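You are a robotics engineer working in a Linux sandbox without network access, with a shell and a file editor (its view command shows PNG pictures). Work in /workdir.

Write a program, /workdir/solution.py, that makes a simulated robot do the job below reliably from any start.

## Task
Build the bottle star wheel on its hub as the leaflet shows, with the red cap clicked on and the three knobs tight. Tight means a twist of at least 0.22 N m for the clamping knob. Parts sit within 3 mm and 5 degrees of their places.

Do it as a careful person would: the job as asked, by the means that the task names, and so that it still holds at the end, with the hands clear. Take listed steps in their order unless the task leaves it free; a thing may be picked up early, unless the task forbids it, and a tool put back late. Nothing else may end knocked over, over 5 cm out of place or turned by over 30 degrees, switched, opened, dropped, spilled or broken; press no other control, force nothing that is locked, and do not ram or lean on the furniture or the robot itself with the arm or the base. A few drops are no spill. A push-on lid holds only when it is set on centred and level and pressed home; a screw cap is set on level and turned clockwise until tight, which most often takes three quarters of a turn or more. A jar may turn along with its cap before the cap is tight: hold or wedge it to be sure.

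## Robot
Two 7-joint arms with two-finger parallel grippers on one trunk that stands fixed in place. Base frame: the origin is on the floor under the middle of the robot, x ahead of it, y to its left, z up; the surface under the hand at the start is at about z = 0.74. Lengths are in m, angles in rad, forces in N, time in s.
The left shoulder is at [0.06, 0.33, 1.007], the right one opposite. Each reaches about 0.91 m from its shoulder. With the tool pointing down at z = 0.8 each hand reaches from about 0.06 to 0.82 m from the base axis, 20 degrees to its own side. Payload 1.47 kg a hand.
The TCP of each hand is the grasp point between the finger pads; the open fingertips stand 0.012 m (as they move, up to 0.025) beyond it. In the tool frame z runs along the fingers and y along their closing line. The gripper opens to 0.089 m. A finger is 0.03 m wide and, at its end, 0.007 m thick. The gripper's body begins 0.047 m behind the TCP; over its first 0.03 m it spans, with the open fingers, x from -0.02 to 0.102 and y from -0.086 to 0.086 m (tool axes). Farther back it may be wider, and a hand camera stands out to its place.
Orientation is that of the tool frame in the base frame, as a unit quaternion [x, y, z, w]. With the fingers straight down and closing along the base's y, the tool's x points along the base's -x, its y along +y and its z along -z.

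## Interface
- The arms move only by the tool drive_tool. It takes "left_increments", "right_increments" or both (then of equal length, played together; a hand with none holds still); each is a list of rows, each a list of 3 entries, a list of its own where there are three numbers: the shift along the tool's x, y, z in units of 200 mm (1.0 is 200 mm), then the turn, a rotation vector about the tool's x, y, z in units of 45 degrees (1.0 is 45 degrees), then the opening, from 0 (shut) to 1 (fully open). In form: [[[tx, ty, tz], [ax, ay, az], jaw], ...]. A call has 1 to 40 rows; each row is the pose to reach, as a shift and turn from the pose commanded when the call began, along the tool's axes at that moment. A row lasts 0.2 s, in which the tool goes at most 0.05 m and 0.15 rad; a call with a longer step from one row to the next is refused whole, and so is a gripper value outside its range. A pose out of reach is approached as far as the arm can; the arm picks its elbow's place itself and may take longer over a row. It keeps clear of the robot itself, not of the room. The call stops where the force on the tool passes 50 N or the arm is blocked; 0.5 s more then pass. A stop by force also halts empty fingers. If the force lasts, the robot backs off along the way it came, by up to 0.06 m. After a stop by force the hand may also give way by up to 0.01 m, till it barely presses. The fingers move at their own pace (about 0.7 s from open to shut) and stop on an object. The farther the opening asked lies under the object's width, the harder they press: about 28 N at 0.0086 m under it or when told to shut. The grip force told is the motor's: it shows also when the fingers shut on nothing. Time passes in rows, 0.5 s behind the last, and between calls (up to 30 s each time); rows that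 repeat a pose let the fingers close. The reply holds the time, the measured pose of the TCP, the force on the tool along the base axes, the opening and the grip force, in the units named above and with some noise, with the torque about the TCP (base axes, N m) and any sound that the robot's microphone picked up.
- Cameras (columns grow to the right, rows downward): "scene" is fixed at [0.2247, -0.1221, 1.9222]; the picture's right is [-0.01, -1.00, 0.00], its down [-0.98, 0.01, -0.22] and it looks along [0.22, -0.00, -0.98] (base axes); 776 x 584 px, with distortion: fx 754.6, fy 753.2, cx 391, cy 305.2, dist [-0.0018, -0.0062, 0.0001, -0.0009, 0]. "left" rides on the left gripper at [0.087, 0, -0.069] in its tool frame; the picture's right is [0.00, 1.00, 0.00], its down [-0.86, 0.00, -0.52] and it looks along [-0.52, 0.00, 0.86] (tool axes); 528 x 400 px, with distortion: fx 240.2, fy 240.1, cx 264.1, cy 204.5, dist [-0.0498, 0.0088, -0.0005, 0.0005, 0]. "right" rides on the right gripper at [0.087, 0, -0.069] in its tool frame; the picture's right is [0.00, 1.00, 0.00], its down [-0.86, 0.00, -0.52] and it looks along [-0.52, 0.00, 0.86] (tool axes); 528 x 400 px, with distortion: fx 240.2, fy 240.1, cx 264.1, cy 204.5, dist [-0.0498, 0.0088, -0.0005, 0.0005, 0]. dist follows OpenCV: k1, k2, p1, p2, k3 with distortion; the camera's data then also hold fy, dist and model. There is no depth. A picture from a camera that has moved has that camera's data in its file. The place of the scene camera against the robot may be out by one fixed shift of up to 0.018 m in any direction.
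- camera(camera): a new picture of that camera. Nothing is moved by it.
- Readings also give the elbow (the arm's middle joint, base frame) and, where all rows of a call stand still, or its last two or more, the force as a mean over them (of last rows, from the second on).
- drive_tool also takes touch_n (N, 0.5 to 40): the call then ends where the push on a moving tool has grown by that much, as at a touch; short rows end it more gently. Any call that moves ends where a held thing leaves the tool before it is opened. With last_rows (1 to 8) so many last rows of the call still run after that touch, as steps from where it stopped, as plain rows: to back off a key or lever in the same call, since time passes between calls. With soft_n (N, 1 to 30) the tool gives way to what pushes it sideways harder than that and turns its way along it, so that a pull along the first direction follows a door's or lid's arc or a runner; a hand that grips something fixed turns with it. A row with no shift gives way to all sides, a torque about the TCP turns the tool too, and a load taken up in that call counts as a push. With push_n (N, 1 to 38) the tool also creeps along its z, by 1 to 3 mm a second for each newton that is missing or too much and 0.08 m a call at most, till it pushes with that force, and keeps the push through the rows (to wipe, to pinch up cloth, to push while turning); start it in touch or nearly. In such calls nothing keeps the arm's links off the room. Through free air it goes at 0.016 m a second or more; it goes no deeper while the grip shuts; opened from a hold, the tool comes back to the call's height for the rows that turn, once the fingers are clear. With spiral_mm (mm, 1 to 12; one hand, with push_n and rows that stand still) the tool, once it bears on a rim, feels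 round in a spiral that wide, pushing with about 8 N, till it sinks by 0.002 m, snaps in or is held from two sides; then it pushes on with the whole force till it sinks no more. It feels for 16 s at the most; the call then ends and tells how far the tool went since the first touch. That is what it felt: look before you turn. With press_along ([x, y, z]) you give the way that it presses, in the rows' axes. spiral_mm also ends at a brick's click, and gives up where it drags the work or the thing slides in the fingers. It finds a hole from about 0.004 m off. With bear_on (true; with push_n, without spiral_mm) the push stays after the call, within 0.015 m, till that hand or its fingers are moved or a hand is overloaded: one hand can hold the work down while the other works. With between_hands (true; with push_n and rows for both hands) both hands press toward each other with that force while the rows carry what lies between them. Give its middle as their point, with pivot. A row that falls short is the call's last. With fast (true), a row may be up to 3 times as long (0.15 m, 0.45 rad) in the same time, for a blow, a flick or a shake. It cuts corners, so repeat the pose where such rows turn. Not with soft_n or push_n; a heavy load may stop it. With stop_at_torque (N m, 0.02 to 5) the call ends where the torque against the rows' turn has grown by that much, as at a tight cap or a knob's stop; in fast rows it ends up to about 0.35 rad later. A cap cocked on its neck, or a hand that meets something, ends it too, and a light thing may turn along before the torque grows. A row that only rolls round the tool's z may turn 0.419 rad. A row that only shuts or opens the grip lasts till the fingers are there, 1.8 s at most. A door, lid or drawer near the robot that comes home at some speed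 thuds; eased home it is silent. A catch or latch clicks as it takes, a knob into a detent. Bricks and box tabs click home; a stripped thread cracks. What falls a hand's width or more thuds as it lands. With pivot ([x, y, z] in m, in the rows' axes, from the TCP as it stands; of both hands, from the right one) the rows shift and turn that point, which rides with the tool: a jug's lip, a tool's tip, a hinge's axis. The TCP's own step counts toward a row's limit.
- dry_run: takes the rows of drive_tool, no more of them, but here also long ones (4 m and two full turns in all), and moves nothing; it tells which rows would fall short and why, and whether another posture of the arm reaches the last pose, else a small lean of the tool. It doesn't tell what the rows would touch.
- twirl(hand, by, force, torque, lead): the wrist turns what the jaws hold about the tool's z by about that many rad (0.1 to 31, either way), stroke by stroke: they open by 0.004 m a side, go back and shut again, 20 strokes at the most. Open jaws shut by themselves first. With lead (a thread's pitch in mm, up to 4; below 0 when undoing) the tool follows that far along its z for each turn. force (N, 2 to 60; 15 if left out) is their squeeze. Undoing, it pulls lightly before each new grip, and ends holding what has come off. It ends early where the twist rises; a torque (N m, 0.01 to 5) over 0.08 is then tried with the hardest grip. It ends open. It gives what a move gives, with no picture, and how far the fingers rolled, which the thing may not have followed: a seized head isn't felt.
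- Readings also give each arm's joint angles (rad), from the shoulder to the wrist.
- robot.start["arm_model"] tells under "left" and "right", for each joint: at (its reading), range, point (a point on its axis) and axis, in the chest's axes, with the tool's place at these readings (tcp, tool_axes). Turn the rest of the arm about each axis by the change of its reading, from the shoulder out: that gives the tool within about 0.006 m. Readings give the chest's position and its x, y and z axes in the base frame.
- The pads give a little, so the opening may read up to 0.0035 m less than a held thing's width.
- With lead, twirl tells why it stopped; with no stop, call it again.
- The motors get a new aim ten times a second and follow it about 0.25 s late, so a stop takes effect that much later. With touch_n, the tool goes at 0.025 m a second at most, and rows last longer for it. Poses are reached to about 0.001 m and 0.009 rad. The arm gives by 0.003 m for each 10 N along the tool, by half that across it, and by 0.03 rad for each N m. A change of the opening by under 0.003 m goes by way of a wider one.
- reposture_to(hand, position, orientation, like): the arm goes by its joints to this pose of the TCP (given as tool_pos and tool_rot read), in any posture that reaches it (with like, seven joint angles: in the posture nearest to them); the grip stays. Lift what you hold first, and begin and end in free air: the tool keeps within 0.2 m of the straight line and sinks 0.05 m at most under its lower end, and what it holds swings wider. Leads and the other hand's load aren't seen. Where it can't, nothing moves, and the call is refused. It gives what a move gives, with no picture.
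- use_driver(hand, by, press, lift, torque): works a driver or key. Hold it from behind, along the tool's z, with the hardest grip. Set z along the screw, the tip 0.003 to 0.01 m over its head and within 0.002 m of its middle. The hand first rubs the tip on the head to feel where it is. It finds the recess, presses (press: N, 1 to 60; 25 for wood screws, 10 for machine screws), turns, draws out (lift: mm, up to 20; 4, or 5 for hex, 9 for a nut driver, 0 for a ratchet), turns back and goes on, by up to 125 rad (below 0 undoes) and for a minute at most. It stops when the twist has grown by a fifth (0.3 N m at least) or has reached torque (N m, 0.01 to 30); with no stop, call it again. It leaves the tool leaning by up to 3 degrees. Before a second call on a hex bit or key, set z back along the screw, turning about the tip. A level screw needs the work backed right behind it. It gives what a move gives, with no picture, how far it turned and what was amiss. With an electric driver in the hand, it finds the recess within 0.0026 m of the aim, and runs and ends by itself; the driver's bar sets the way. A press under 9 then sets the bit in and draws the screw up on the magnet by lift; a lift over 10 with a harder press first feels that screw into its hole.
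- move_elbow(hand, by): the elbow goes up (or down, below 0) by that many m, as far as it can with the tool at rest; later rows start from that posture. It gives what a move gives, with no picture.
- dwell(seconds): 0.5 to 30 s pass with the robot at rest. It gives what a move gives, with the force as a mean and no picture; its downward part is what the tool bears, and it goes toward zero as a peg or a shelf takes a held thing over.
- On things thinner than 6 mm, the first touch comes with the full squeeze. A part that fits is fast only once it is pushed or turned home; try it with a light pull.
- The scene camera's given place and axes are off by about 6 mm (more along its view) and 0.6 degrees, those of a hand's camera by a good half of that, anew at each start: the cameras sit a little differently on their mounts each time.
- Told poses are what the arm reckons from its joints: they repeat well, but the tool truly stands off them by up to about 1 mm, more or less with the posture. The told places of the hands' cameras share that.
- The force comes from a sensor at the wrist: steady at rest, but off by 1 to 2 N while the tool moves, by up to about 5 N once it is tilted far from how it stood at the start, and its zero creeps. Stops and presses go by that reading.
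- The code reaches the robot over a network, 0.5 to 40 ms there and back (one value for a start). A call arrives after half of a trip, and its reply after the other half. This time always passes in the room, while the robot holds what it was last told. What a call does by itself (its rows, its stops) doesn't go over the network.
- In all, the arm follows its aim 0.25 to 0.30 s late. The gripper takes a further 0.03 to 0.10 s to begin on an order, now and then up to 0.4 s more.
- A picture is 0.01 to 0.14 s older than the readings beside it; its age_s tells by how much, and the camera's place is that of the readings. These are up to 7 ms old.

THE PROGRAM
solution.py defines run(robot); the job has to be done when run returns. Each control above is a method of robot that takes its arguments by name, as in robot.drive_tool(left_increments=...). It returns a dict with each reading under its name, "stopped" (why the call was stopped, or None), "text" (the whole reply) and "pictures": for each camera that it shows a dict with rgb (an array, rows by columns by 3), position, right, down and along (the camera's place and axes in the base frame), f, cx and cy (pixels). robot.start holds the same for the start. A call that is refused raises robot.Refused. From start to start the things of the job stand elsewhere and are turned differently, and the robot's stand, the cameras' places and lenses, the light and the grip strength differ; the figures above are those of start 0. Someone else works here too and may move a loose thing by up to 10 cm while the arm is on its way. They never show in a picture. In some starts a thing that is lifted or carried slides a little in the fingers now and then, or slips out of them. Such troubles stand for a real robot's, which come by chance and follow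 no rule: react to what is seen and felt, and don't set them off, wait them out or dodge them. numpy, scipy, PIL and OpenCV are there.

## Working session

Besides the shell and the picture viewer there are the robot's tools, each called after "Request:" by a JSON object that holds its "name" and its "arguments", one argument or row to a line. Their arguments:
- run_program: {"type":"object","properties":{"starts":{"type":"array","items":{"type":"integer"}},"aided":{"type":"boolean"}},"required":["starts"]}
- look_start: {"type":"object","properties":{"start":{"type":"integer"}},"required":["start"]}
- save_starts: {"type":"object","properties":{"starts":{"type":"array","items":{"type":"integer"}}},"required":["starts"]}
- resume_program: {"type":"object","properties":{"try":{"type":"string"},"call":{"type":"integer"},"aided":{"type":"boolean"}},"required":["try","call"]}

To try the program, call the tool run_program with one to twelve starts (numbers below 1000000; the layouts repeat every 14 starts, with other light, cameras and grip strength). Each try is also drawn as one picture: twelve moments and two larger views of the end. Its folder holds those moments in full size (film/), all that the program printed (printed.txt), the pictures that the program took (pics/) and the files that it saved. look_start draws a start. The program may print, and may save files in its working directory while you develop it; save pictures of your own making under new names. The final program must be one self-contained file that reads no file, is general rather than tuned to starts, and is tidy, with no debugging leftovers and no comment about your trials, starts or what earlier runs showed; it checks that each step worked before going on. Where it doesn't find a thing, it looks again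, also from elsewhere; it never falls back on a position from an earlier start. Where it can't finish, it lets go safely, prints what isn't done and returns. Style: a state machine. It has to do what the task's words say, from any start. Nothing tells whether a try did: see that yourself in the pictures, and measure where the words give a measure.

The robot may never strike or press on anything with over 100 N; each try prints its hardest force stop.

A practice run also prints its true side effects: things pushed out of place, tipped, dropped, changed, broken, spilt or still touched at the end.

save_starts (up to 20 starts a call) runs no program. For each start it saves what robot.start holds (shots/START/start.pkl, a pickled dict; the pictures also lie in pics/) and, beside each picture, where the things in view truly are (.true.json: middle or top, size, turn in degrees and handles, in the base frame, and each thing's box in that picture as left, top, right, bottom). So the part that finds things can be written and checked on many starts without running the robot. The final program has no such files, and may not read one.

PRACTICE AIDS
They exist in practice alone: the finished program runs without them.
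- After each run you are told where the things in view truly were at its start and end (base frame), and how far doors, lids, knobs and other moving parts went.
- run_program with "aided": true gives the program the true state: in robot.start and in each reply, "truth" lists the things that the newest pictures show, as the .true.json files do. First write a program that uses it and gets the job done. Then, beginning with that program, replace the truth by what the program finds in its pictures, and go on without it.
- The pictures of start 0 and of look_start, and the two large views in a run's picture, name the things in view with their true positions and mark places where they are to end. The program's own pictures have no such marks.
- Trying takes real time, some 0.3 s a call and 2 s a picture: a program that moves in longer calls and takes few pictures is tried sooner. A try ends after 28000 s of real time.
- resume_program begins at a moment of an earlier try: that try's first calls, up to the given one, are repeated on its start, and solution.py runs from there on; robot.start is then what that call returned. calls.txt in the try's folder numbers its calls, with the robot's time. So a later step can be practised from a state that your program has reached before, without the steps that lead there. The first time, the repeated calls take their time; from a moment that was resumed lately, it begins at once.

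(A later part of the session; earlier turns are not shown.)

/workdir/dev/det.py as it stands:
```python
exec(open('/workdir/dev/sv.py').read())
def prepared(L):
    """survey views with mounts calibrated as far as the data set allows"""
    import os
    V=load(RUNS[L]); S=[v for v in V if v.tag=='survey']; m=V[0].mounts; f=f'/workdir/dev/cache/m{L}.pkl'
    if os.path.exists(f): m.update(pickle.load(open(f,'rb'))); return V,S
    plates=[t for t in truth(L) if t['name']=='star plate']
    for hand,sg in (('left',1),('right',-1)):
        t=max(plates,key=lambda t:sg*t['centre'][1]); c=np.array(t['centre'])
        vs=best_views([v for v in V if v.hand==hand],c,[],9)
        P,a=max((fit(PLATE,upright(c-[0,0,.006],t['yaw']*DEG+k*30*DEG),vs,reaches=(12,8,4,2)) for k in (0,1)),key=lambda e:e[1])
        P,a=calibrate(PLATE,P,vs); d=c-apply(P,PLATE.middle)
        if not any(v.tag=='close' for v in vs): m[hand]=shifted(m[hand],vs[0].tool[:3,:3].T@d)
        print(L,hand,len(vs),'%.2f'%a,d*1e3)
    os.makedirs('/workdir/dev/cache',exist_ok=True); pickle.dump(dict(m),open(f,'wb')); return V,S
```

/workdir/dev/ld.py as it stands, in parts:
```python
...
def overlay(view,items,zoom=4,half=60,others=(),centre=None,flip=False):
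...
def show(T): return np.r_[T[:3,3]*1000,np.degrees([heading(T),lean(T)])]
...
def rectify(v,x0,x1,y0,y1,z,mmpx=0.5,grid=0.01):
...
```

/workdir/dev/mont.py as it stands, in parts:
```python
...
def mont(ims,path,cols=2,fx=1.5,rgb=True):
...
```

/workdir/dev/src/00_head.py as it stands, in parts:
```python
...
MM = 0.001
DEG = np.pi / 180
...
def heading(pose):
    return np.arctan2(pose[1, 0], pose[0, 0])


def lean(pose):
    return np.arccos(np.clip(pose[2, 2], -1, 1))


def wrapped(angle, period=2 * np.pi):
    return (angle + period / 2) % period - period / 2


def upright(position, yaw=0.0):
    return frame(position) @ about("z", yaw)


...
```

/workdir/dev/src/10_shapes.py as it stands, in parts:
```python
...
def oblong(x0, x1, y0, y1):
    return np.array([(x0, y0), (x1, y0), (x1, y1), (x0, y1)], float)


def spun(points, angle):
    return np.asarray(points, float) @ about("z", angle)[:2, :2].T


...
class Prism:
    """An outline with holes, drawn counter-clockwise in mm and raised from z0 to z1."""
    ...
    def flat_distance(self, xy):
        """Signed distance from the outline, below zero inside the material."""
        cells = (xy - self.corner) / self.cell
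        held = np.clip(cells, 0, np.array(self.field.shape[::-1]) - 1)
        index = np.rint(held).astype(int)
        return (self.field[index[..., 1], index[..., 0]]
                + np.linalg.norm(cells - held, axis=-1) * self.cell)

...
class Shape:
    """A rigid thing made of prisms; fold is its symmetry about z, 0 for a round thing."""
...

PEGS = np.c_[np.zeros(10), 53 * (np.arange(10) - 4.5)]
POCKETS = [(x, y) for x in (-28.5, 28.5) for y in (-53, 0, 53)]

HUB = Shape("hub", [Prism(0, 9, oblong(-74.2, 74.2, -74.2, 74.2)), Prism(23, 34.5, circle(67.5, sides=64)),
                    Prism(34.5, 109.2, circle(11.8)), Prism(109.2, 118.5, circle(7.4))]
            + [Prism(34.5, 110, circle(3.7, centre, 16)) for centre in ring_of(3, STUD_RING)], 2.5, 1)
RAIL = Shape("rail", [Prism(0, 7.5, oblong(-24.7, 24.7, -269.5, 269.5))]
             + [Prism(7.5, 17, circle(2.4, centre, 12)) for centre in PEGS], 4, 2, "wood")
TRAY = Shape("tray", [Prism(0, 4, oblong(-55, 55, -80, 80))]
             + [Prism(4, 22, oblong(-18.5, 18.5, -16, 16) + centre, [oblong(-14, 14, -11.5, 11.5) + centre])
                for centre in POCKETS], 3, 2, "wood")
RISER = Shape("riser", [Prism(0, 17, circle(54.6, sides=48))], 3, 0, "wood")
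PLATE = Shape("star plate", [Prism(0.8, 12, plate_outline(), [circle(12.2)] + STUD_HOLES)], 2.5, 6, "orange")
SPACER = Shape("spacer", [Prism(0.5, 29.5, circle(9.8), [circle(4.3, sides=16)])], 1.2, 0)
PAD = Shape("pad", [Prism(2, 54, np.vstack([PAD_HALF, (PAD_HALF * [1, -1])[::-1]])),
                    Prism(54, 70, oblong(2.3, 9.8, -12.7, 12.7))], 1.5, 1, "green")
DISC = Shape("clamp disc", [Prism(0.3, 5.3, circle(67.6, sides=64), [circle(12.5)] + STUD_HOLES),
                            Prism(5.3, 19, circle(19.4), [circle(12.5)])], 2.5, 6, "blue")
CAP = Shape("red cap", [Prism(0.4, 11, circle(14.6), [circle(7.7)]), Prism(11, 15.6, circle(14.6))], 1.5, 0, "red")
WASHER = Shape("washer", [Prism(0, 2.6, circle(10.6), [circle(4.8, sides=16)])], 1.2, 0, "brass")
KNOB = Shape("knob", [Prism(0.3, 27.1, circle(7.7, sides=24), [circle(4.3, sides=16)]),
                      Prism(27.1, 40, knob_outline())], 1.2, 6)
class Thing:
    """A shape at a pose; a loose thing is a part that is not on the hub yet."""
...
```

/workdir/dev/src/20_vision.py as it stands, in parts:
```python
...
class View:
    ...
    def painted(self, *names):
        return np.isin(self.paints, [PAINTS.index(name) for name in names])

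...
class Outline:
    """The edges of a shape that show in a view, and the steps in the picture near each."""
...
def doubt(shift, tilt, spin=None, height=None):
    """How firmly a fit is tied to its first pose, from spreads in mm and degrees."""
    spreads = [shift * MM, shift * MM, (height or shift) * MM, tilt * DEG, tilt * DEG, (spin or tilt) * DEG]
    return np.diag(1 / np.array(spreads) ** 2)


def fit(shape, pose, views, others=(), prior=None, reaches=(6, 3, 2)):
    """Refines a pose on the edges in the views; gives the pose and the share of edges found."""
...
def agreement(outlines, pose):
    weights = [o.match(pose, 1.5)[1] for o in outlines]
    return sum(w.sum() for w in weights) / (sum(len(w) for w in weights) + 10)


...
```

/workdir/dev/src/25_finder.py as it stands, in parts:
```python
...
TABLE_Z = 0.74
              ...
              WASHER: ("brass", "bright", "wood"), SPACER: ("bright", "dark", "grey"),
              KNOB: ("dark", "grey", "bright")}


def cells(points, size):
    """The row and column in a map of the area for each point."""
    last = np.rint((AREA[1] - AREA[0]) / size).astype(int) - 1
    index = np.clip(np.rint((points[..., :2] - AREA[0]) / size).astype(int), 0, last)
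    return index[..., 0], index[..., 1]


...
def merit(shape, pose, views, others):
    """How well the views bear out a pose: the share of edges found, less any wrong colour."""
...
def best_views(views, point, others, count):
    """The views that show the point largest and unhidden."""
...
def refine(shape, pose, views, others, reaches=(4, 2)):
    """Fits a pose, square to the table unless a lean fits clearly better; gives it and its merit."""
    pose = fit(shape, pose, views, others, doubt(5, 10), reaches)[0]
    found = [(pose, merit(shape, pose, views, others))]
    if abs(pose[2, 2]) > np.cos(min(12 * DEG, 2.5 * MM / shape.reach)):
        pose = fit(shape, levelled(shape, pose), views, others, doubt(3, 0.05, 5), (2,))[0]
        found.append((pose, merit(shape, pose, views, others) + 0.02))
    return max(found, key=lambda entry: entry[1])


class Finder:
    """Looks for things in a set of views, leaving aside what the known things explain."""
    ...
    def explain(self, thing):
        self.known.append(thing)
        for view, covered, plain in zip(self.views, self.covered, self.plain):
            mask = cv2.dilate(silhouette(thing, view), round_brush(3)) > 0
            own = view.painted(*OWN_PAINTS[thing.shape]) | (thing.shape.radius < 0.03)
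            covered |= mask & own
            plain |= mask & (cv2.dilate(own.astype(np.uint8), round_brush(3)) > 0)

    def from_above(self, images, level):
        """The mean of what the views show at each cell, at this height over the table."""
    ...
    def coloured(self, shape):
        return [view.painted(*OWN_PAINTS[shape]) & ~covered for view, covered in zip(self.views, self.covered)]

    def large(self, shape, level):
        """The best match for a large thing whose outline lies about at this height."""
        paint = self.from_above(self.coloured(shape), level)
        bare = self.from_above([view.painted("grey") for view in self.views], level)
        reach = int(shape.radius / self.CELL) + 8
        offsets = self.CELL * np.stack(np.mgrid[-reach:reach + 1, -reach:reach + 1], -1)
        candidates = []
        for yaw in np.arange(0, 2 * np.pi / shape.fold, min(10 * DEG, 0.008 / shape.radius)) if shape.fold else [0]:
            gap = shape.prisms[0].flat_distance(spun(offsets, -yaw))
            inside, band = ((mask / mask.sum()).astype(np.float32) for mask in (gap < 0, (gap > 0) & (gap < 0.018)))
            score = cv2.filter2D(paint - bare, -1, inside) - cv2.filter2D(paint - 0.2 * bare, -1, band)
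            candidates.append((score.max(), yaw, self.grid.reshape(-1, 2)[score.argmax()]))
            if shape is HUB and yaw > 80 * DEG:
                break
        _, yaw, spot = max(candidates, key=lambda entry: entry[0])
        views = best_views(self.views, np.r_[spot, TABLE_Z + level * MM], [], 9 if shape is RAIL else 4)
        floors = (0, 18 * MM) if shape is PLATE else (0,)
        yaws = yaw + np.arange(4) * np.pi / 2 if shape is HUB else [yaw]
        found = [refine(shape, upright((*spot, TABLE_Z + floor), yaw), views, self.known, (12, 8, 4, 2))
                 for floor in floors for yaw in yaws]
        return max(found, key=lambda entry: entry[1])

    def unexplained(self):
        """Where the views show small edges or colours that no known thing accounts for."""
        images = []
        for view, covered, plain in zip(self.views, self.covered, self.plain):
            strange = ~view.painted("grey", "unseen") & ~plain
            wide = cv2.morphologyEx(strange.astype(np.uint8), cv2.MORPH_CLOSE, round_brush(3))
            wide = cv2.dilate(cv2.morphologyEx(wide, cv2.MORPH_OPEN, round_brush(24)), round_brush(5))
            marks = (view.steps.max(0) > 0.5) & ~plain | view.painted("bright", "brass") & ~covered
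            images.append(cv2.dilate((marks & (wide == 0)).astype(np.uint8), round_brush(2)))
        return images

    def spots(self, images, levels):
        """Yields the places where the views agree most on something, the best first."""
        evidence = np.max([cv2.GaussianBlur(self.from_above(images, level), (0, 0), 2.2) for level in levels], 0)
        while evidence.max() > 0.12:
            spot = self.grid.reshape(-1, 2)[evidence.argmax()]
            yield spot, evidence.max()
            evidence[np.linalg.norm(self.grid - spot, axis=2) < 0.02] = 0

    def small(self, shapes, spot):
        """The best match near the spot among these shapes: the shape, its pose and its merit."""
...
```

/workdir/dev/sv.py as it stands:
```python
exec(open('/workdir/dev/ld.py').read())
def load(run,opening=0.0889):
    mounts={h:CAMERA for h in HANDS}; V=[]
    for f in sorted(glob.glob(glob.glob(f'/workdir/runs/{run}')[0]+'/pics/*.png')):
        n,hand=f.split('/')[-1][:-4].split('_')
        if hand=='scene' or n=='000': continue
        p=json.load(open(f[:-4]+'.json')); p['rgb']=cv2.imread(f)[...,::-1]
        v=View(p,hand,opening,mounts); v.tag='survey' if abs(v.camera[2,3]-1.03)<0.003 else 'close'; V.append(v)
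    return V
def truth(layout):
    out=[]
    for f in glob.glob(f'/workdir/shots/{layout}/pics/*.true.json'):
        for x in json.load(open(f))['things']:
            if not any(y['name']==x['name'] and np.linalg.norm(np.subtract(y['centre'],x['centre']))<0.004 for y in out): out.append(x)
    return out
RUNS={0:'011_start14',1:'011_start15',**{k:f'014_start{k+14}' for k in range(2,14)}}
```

View /workdir/view/a.png

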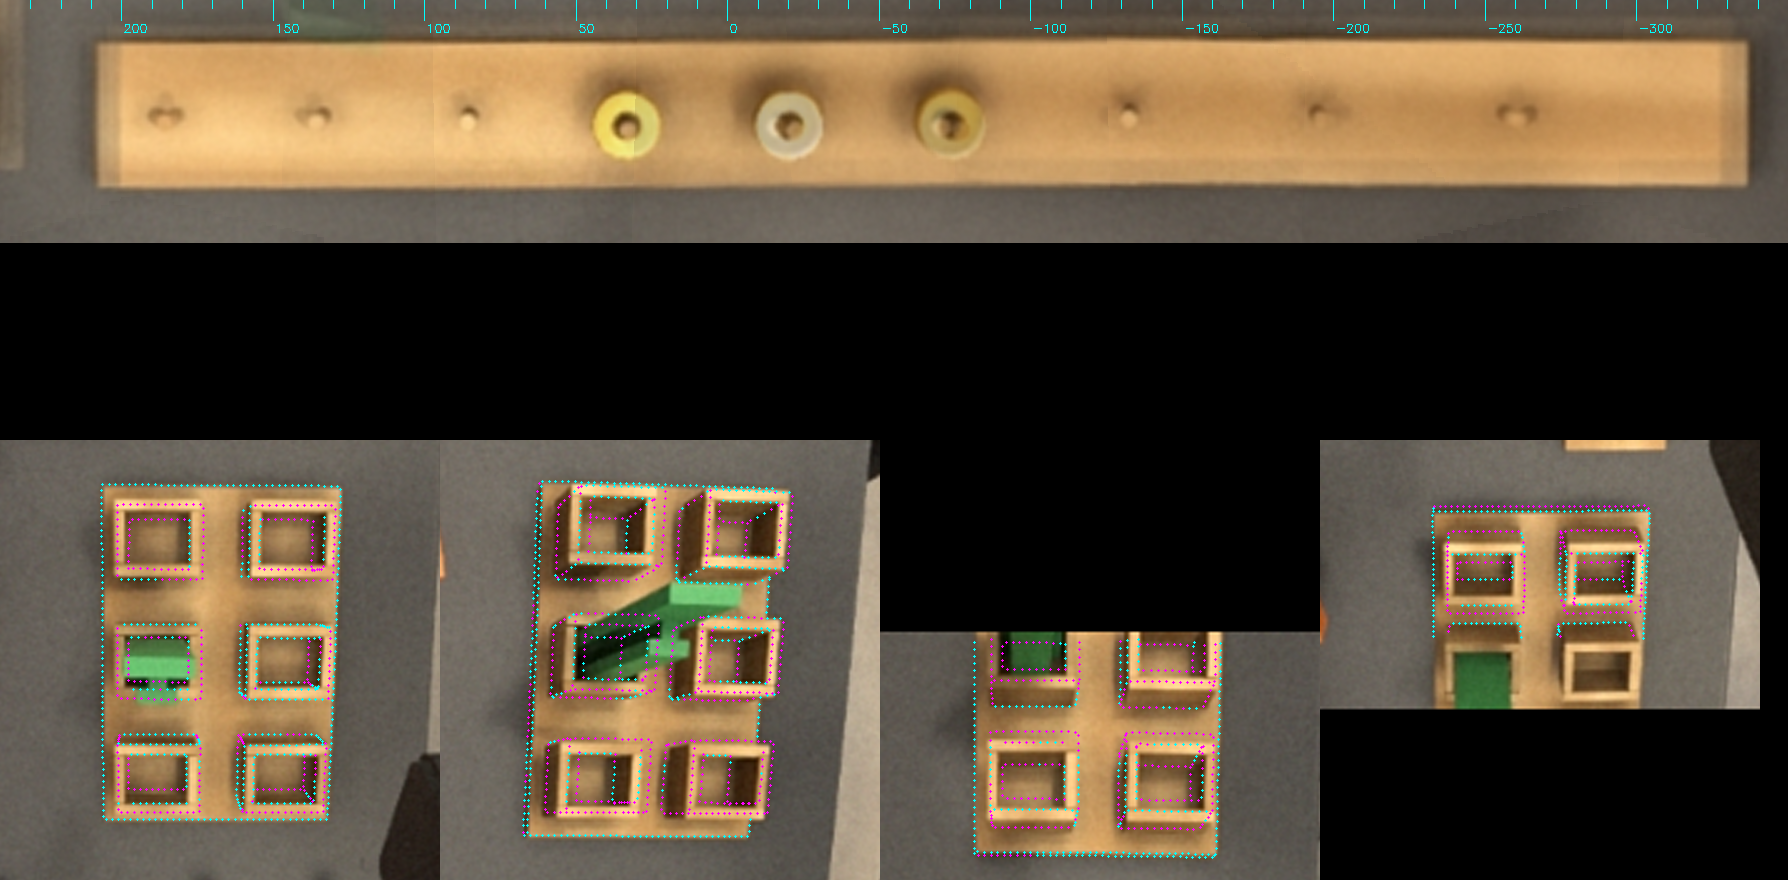

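```bash
cd /workdir; cat > /tmp/a.py <<'E'
exec(open('/workdir/dev/det.py').read())
D=[]
for L,c in ((10,(.365,.32)),(5,(.415,.37)),(4,(.365,.22))):
    V,S=prepared(L); T=upright((*c,.74)); D.append((T,best_views([v for v in S if v.hand=='left'],T[:3,3],[],3)))
class Quick(Shape):
    def __init__(s,prisms):
        sk=Prism.skin; Prism.skin=lambda p,sp: np.zeros((1,3)); Shape.__init__(s,'t',prisms,4,2,'wood'); Prism.skin=sk
def mk(p):
    bx,by,bh,px,py,ox,oy,w,h=p
    return Quick([Prism(0,bh,oblong(-bx,bx,-by,by))]+[Prism(bh,h,oblong(-ox,ox,-oy,oy)+c,[oblong(w-ox,ox-w,w-oy,oy-w)+c]) for c in [(x,y) for x in (-px,px) for y in (-py,0,py)]])
def sc(p):
    sh=mk(p); return np.mean([agreement([Outline(sh,T,v,(),3) for v in vs],T) for T,vs in D])
p=np.array([55,80,4,30,54.5,17.5,15,3.5,22.]); b=sc(p)
for step in (1,0.5,0.5):
    for k in range(len(p)):
        for d in (step,-step):
            while True:
                q=p.copy(); q[k]+=d; s=sc(q)
                if s<=b: break
                p,b=q,s
    print(p,b,flush=True)
E
timeout 500 python3 /tmp/a.py
```

```text
[55.  80.   3.  31.  53.5 17.5 15.   1.5 18. ] 0.5025299899945739
[55.  80.   3.  32.  53.  17.5 14.5  1.  18. ] 0.5327108213454407
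[55.  80.   3.5 32.  52.5 17.5 14.5  1.  18. ] 0.5356645036821762
```

```bash
cd /workdir; sed -i 's/^p=np.array.*/p=np.array([55,80,4,30,55,17,14.5,3,24.]); b=sc(p); print(b)/; s/for k in range(len(p)):/for k in (8,3,4,5,6):/' /tmp/a.py; cat >> /tmp/a.py <<'E'
sh=mk(p); sh.middle=np.array([0,0,.01]); T,vs=D[0]
mont([np.hstack([overlay(v,[(sh,T)],zoom=3.3,half=80) for v in vs])],'view/a.png',cols=1,fx=1)
E
timeout 500 python3 /tmp/a.py
```

```text
0.43439574292356137
[55.  80.   4.  31.  55.  18.  14.5  3.  15. ] 0.5118028445537702
[55.  80.   4.  30.5 55.  18.5 15.   3.  16.5] 0.5364618609821373
[55.  80.   4.  30.  54.5 18.5 15.   3.  17.5] 0.5511148058086002
```

View /workdir/view/a.png

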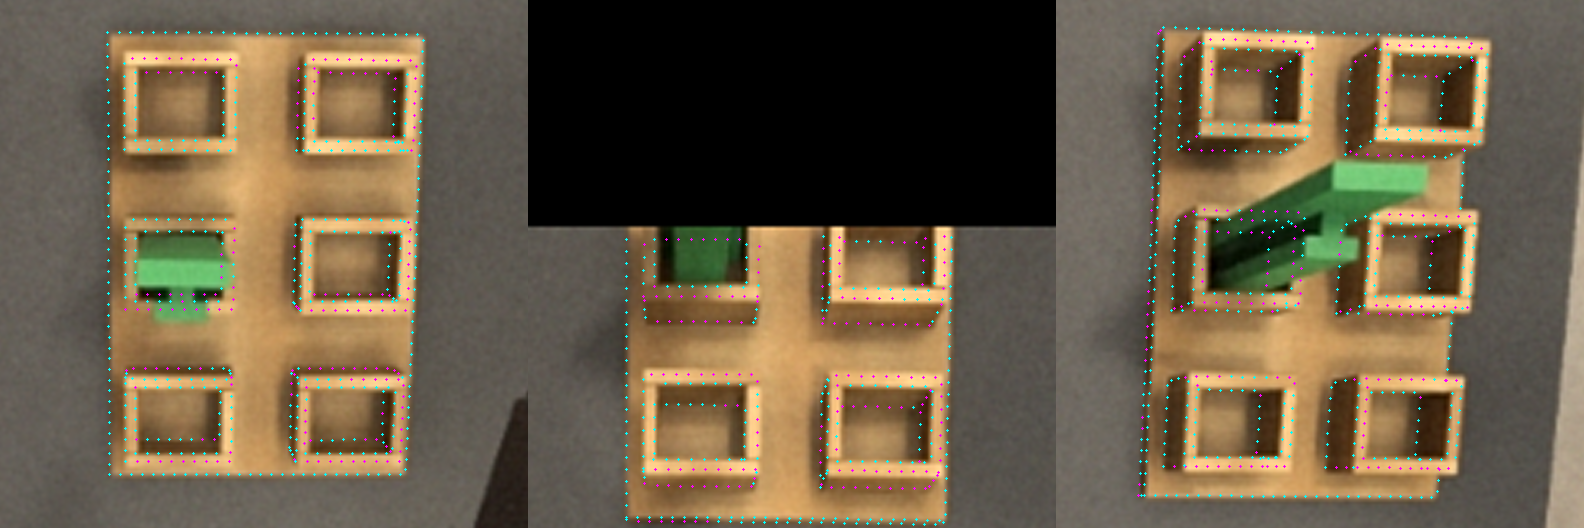

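```bash
cd /workdir; python3 - <<'E'
s=open('/tmp/a.py').read(); s=s[:s.index('p=np.array')]
s+='''
R=[]
for h in (18,20,22,24,26):
  for w in (3,4):
    for ox in (17,18,19):
      for dy in (2.5,3.5):
        p=[55,80,4,30,55,ox,ox-dy,w,h]; R.append((round(sc(p),3),p))
for r in sorted(R)[-6:]: print(r)
'''
open('/tmp/a.py','w').write(s)
E
timeout 500 python3 /tmp/a.py
```

```text
(np.float64(0.532), [55, 80, 4, 30, 55, 19, 16.5, 3, 18])
(np.float64(0.535), [55, 80, 4, 30, 55, 18, 15.5, 3, 18])
(np.float64(0.536), [55, 80, 4, 30, 55, 18, 14.5, 3, 18])
(np.float64(0.537), [55, 80, 4, 30, 55, 19, 15.5, 3, 18])
(np.float64(0.576), [55, 80, 4, 30, 55, 19, 16.5, 4, 18])
(np.float64(0.58), [55, 80, 4, 30, 55, 19, 15.5, 4, 18])
```

```bash
cd /workdir; cat > /tmp/a.py <<'E'
exec(open('/workdir/dev/det.py').read())
V,S=prepared(10); vs=[v for v in S if v.hand=='left'][2:4]
ims=[]
for z in (.756,.758,.760,.762):
    a,b=[rectify(v,.312,.362,.345,.405,z,0.14,0)[...,0] for v in vs]
    ims.append(np.dstack([a,b,b]))
mont(ims,'view/a.png',cols=4,fx=1)
E
timeout 500 python3 /tmp/a.py
```

```text
(no output)
```

View /workdir/view/a.png

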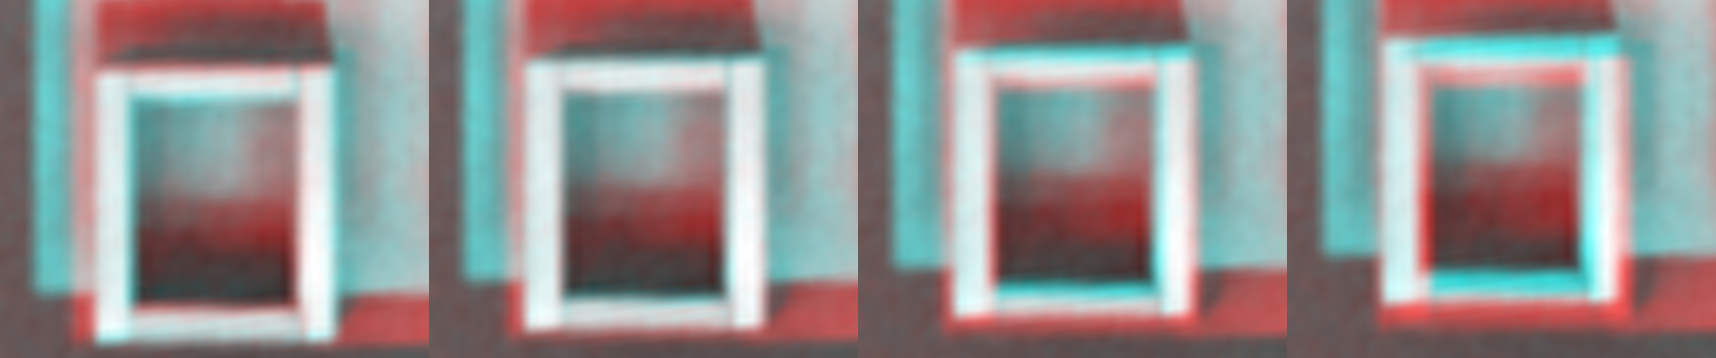

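```bash
cd /workdir; python3 - <<'E'
p='dev/src/10_shapes.py'; s=open(p).read()
s=s.replace("PEGS = np.c_[np.zeros(10), 53 * (np.arange(10) - 4.5)]","PEGS = [(0, y) for y in (251, 201, 151, 98, 45, -8, -68, -131, -194)]")
s=s.replace("for x in (-28.5, 28.5) for y in (-53, 0, 53)]","for x in (-30, 30) for y in (-55, 0, 55)]")
s=s.replace("Prism(4, 22, oblong(-18.5, 18.5, -16, 16) + centre, [oblong(-14, 14, -11.5, 11.5) + centre])","Prism(4, 18, oblong(-19, 19, -16.3, 16.3) + centre, [oblong(-15, 15, -12.3, 12.3) + centre])")
s=s.replace('for centre in PEGS], 4, 2, "wood")','for centre in PEGS], 3, 1, "wood")')
open(p,'w').write(s)
p='dev/src/25_finder.py'; s=open(p).read()
s=s.replace('''def cells(points, size):''','''FIXTURES = (HUB, RAIL, TRAY, RISER)


def cells(points, size):''').replace('''"grey", "bright")}


FIXTURES''','''"grey", "bright")}
FIXTURES = (HUB, RAIL, TRAY, RISER)''')
s=s.replace('''    pose = fit(shape, pose, views, others, doubt(5, 10), reaches)[0]
    found''','''    prior = doubt(5, 0.02, 10, 1) if shape in FIXTURES else doubt(5, 10)
    pose = fit(shape, pose, views, others, prior, reaches)[0]
    found''')
s=s.replace("    if abs(pose[2, 2]) > np.cos(min(","    if shape not in FIXTURES and abs(pose[2, 2]) > np.cos(min(")
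a=s.index('    def large('); b=s.index('    def unexplained(')
s=s[:a]+'''    def large(self, shape):
        """The best match for a large thing, as its pose and its merit."""
        level = {PLATE: 28, RISER: 17}.get(shape, 8)
        paint = self.from_above(self.coloured(shape), level)
        bare = self.from_above([view.painted("grey") for view in self.views], level)
        reach = int(shape.radius / self.CELL) + 8
        offsets = self.CELL * np.stack(np.mgrid[-reach:reach + 1, -reach:reach + 1], -1)
        fold = {HUB: 4, RAIL: 2}.get(shape, shape.fold)
        yaws = np.arange(0, 2 * np.pi / fold, min(10 * DEG, 0.008 / shape.radius)) if fold else [0]
        scores = []
        for yaw in yaws:
            gap = shape.prisms[0].flat_distance(spun(offsets, -yaw))
            inside, band = ((mask / mask.sum()).astype(np.float32) for mask in (gap < 0, (gap > 0) & (gap < 0.018)))
            scores.append(cv2.filter2D(paint - bare, -1, inside) - cv2.filter2D(paint - 0.5 * bare, -1, band))
        scores, found = np.array(scores), [(None, 0)]
        for _ in range(3):
            way, *cell = np.unravel_index(scores.argmax(), scores.shape)
            spot = self.grid[tuple(cell)]
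            views = best_views(self.views, np.r_[spot, TABLE_Z + level * MM], [], 9 if shape is RAIL else 4)
            turns = np.arange(fold) * 2 * np.pi / fold if shape.fold == 1 else [0]
            found += [refine(shape, upright((*spot, TABLE_Z + floor), yaws[way] + turn), views, self.known, (12, 8, 4, 2))
                      for floor in ((0, 18 * MM) if shape is PLATE else (0,)) for turn in turns]
            if max(entry[1] for entry in found) > 0.45:
                break
            scores[:, np.linalg.norm(self.grid - spot, axis=2) < shape.radius] = -9
        return max(found, key=lambda entry: entry[1])

'''+s[b:]
open(p,'w').write(s)
E
cat >> dev/det.py <<'E'
SHAPES={s.name:s for s in (HUB,RAIL,TRAY,RISER,PLATE,DISC,PAD,CAP,WASHER,SPACER,KNOB)}
NAMES={'pad':'pocket pad','washer':'brass washer','knob':'clamping knob'}
def versus(L,t):
    c=[x for x in truth(L) if x['name']==NAMES.get(t.shape.name,t.shape.name)]
    if not c: return ''
    x=min(c,key=lambda x:np.linalg.norm(x['centre']-t.middle)); d=(t.middle-x['centre'])*1e3
    if np.linalg.norm(d)>40: return '(no truth)'
    dy=wrapped(heading(t.pose)-x['yaw']*DEG)/DEG if t.shape is PAD and x['tilt']<5 else 0
    bad=np.linalg.norm(d)>4 or abs(dy)>8 or abs(x['tilt']-lean(t.pose)/DEG)>8
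    return f"err {d.round(1)} yaw {dy:.0f} tilt {x['tilt']}"+(' BAD' if bad else '')
def run_large(L,S):
    F=Finder(S,[]); out=[]
    for sh in (PLATE,PLATE,DISC,HUB,RAIL,TRAY,RISER,RISER):
        P,m=F.large(sh); out.append(f'{sh.name[-5:]} {np.round(show(P)).astype(int) if m>0.3 else ""} {m:.2f}')
        if m>0.3: F.explain(Thing(sh,P))
    pickle.dump([(t.shape.name,t.pose) for t in F.known],open(f'/workdir/dev/cache/large{L}.pkl','wb')); return out
def large(L): return [Thing(SHAPES[n],p) for n,p in pickle.load(open(f'/workdir/dev/cache/large{L}.pkl','rb'))]
E
cat > /tmp/a.py <<'E'
exec(open('/workdir/dev/det.py').read())
for L in map(int,sys.argv[1:]):
    V,S=prepared(L); t0=time.time(); out=run_large(L,S)
    print(L,'%.0fs'%(time.time()-t0),' | '.join(out[3:]),flush=True)
E
cat > dev/par.sh <<'E'
#!/bin/bash
export OMP_NUM_THREADS=1 OPENBLAS_NUM_THREADS=1; cd /workdir
python3 $1 0 2 4 6 8 10 12 > /tmp/o1 2>&1 & python3 $1 1 3 5 7 9 11 13 > /tmp/o2 2>&1; wait; cat /tmp/o1 /tmp/o2 | tr -s ' '
E
chmod +x dev/par.sh; dev/par.sh /tmp/a.py
cat > /tmp/b.py <<'E'
exec(open('/workdir/dev/det.py').read())
for L in map(int,sys.argv[1:]):
    V,S=prepared(L); t0=time.time(); F=Finder(S,large(L))
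    for shapes,count,levels in (((PAD,),6,(12,35)),((CAP,),1,(14,)),((SPACER,KNOB,WASHER),9,(14,24,36))):
        images=F.unexplained() if len(shapes)>1 else F.coloured(shapes[0])
        for k,(spot,ev) in zip(range(count+3),F.spots(images,levels)):
            sh,P,m=F.small(shapes,spot)
            if sh is None: continue
            t=Thing(sh,P); print(L,'seed',(spot*1e3).round(),'%.2f'%ev,sh.name,show(P).round(),'%.2f'%m,versus(L,t),'%.0fs'%(time.time()-t0),flush=True)
            if m>0.3: F.explain(t)
E
python3 /tmp/b.py 10 | tr -s ' '
```

```text
0 6s hub [ 530 -150 740 0 0] 0.68 | rail [ 331 -165 739 0 0] 0.68 | tray [ 365 219 741 -180 0] 0.66 | riser [ 575 -420 740 -14 0] 0.67 | riser 0.17
2 5s hub [531 -49 740 0 0] 0.55 | rail [ 329 -64 731 -180 0] 0.51 | tray [ 364 320 739 -180 0] 0.73 | riser [ 576 -320 739 2 0] 0.59 | riser 0.30
4 5s hub [ 530 -150 740 0 0] 0.60 | rail [ 330 -165 738 0 0] 0.62 | tray [365 219 739 180 0] 0.70 | riser [ 575 -420 739 -3 0] 0.68 | riser 0.24
6 5s hub [ 580 -200 740 0 0] 0.64 | rail [ 380 -215 738 0 0] 0.79 | tray [415 169 739 180 0] 0.67 | riser [625 70 741 -4 0] 0.73 | riser [ 625 -469 740 2 0] 0.80
8 5s hub [580 -50 740 0 0] 0.50 | rail [381 -65 740 0 0] 0.64 | tray [416 320 740 0 0] 0.70 | riser [ 625 -320 739 -2 0] 0.83 | riser [416 347 731 -14 0] 0.32
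10 5s hub [531 -50 740 0 0] 0.62 | rail [330 -65 736 0 0] 0.59 | tray [365 320 739 180 0] 0.68 | riser [575 221 740 -1 0] 0.84 | riser [ 576 -320 740 0 0] 0.79
12 5s hub [ 630 -149 740 0 0] 0.63 | rail [ 430 -164 739 0 0] 0.73 | tray [ 466 219 739 -180 0] 0.72 | riser [ 676 -419 739 -2 0] 0.78 | riser 0.29
1 6s hub [ 530 -250 739 0 0] 0.61 | rail [ 329 -265 738 0 0] 0.48 | tray [ 365 119 739 -180 0] 0.61 | riser 0.20 | riser 0.20
3 5s hub [ 530 -150 740 0 0] 0.56 | rail [ 330 -166 740 0 0] 0.60 | tray [365 219 739 180 0] 0.61 | riser [ 575 -420 739 0 0] 0.75 | riser 0.21
5 5s hub [580 0 740 0 0] 0.60 | rail [380 -15 738 0 0] 0.66 | tray [415 369 740 180 0] 0.68 | riser [ 625 -269 739 -5 0] 0.84 | riser 0.25
7 5s hub [530 -50 740 0 0] 0.61 | rail [329 -65 739 0 0] 0.71 | tray [365 319 739 180 0] 0.62 | riser [ 575 -320 740 -3 0] 0.85 | riser 0.27
9 6s hub [530 0 741 0 0] 0.58 | rail [329 -15 739 0 0] 0.44 | tray [364 369 740 0 0] 0.70 | riser [574 269 741 2 0] 0.74 | riser [365 396 731 -7 0] 0.31
11 5s hub [ 480 -100 740 0 0] 0.51 | rail [ 281 -116 740 0 0] 0.56 | tray [316 269 739 180 0] 0.62 | riser [ 525 -371 740 -15 0] 0.67 | riser [526 170 741 -10 0] 0.43
13 5s hub [ 580 -200 740 0 0] 0.57 | rail [ 381 -215 739 0 0] 0.66 | tray [414 169 739 180 0] 0.67 | riser [ 625 -470 740 2 0] 0.77 | riser 0.29
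10 seed [405. 136.] 0.86 pad [405. 136. 740. 168. 0.] 0.75 err [-1.1 1.4 -0.2] yaw 1 tilt 0 3s
10 seed [354. 487.] 0.85 pad [357. 488. 740. 178. 0.] 0.72 err [-0.6 0.9 0. ] yaw 0 tilt 0 5s
10 seed [282. 490.] 0.85 pad [284. 488. 740. 3. 0.] 0.76 err [-0.4 0.3 -0.4] yaw 0 tilt 0 7s
10 seed [540. 136.] 0.84 pad [540. 137. 740. 79. 0.] 0.69 err [ 0.3 1.5 -0.5] yaw 0 tilt 0 9s
10 seed [393. 319.] 0.82 pad [395. 320. 744. -91. 0.] 0.75 err [-0.7 -0.1 -0.1] yaw 0 tilt 0 12s
10 seed [459. 484.] 0.81 pad [ 460. 484. 741. -134. 0.] 0.71 err [-0.4 0.2 0.8] yaw 0 tilt 0 14s
10 seed [261. 493.] 0.73 pad [284. 489. 741. -3. 0.] 0.67 err [-0.4 1. 0.9] yaw -6 tilt 0 15s
10 seed [300. 481.] 0.62 pad [295. 488. 813. 172. 180.] 0.41 err [10.7 -0.2 3. ] yaw 169 tilt 0 BAD 17s
10 seed [336. 496.] 0.53 pad [352. 490. 742. -28. 0.] 0.48 err [-5.9 2.9 1.9] yaw 154 tilt 0 BAD 18s
10 seed [ 429. -113.] 0.89 red cap [ 428. -113. 737. -1. 0.] 0.80 19s
10 seed [ 438. -131.] 0.40 red cap [ 429. -113. 738. 121. 2.] 0.80 20s
10 seed [420. -95.] 0.30 red cap [ 424. -100. 755. 25. 94.] 0.31 20s
10 seed [ 447. -104.] 0.28 red cap [ 440. -109. 747. -78. 85.] 0.30 21s
10 seed [ 495. -164.] 0.90 knob [ 494. -164. 780. -156. 180.] 0.72 (no truth) 22s
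10 seed [ 441. -236.] 0.88 knob [ 438. -236. 779. -169. 180.] 0.67 (no truth) 23s
10 seed [435. 130.] 0.88 knob [ 425. 150. 754. -158. 88.] 0.44 err [-0.2 1.3 -0.9] yaw 0 tilt 90 24s
10 seed [480. 127.] 0.86 spacer [480. 127. 739. -5. 0.] 0.62 err [-0.1 0.1 -1.1] yaw 0 tilt 0 25s
10 seed [ 525. -182.] 0.85 washer [ 524. -182. 766. -61. 0.] 0.65 (no truth) 27s
10 seed [543. 61.] 0.84 spacer [541. 61. 739. -0. 0.] 0.66 err [-0.4 0.7 -1. ] yaw 0 tilt 0 27s
10 seed [312. 718.] 0.77 spacer [305. 706. 750. 172. 93.] 0.23 (no truth) 28s
10 seed [330. 709.] 0.77 spacer [336. 706. 751. -19. 96.] 0.21 (no truth) 28s
10 seed [348. 718.] 0.77 spacer [368. 704. 753. -21. 102.] 0.20 (no truth) 28s
10 seed [366. 706.] 0.77 spacer [ 352. 705. 751. -172. 96.] 0.20 (no truth) 28s
10 seed [384. 715.] 0.77 spacer [ 379. 704. 752. -162. 98.] 0.22 (no truth) 28s
10 seed [402. 706.] 0.77 spacer [ 379. 703. 753. -169. 97.] 0.22 (no truth) 29s
```

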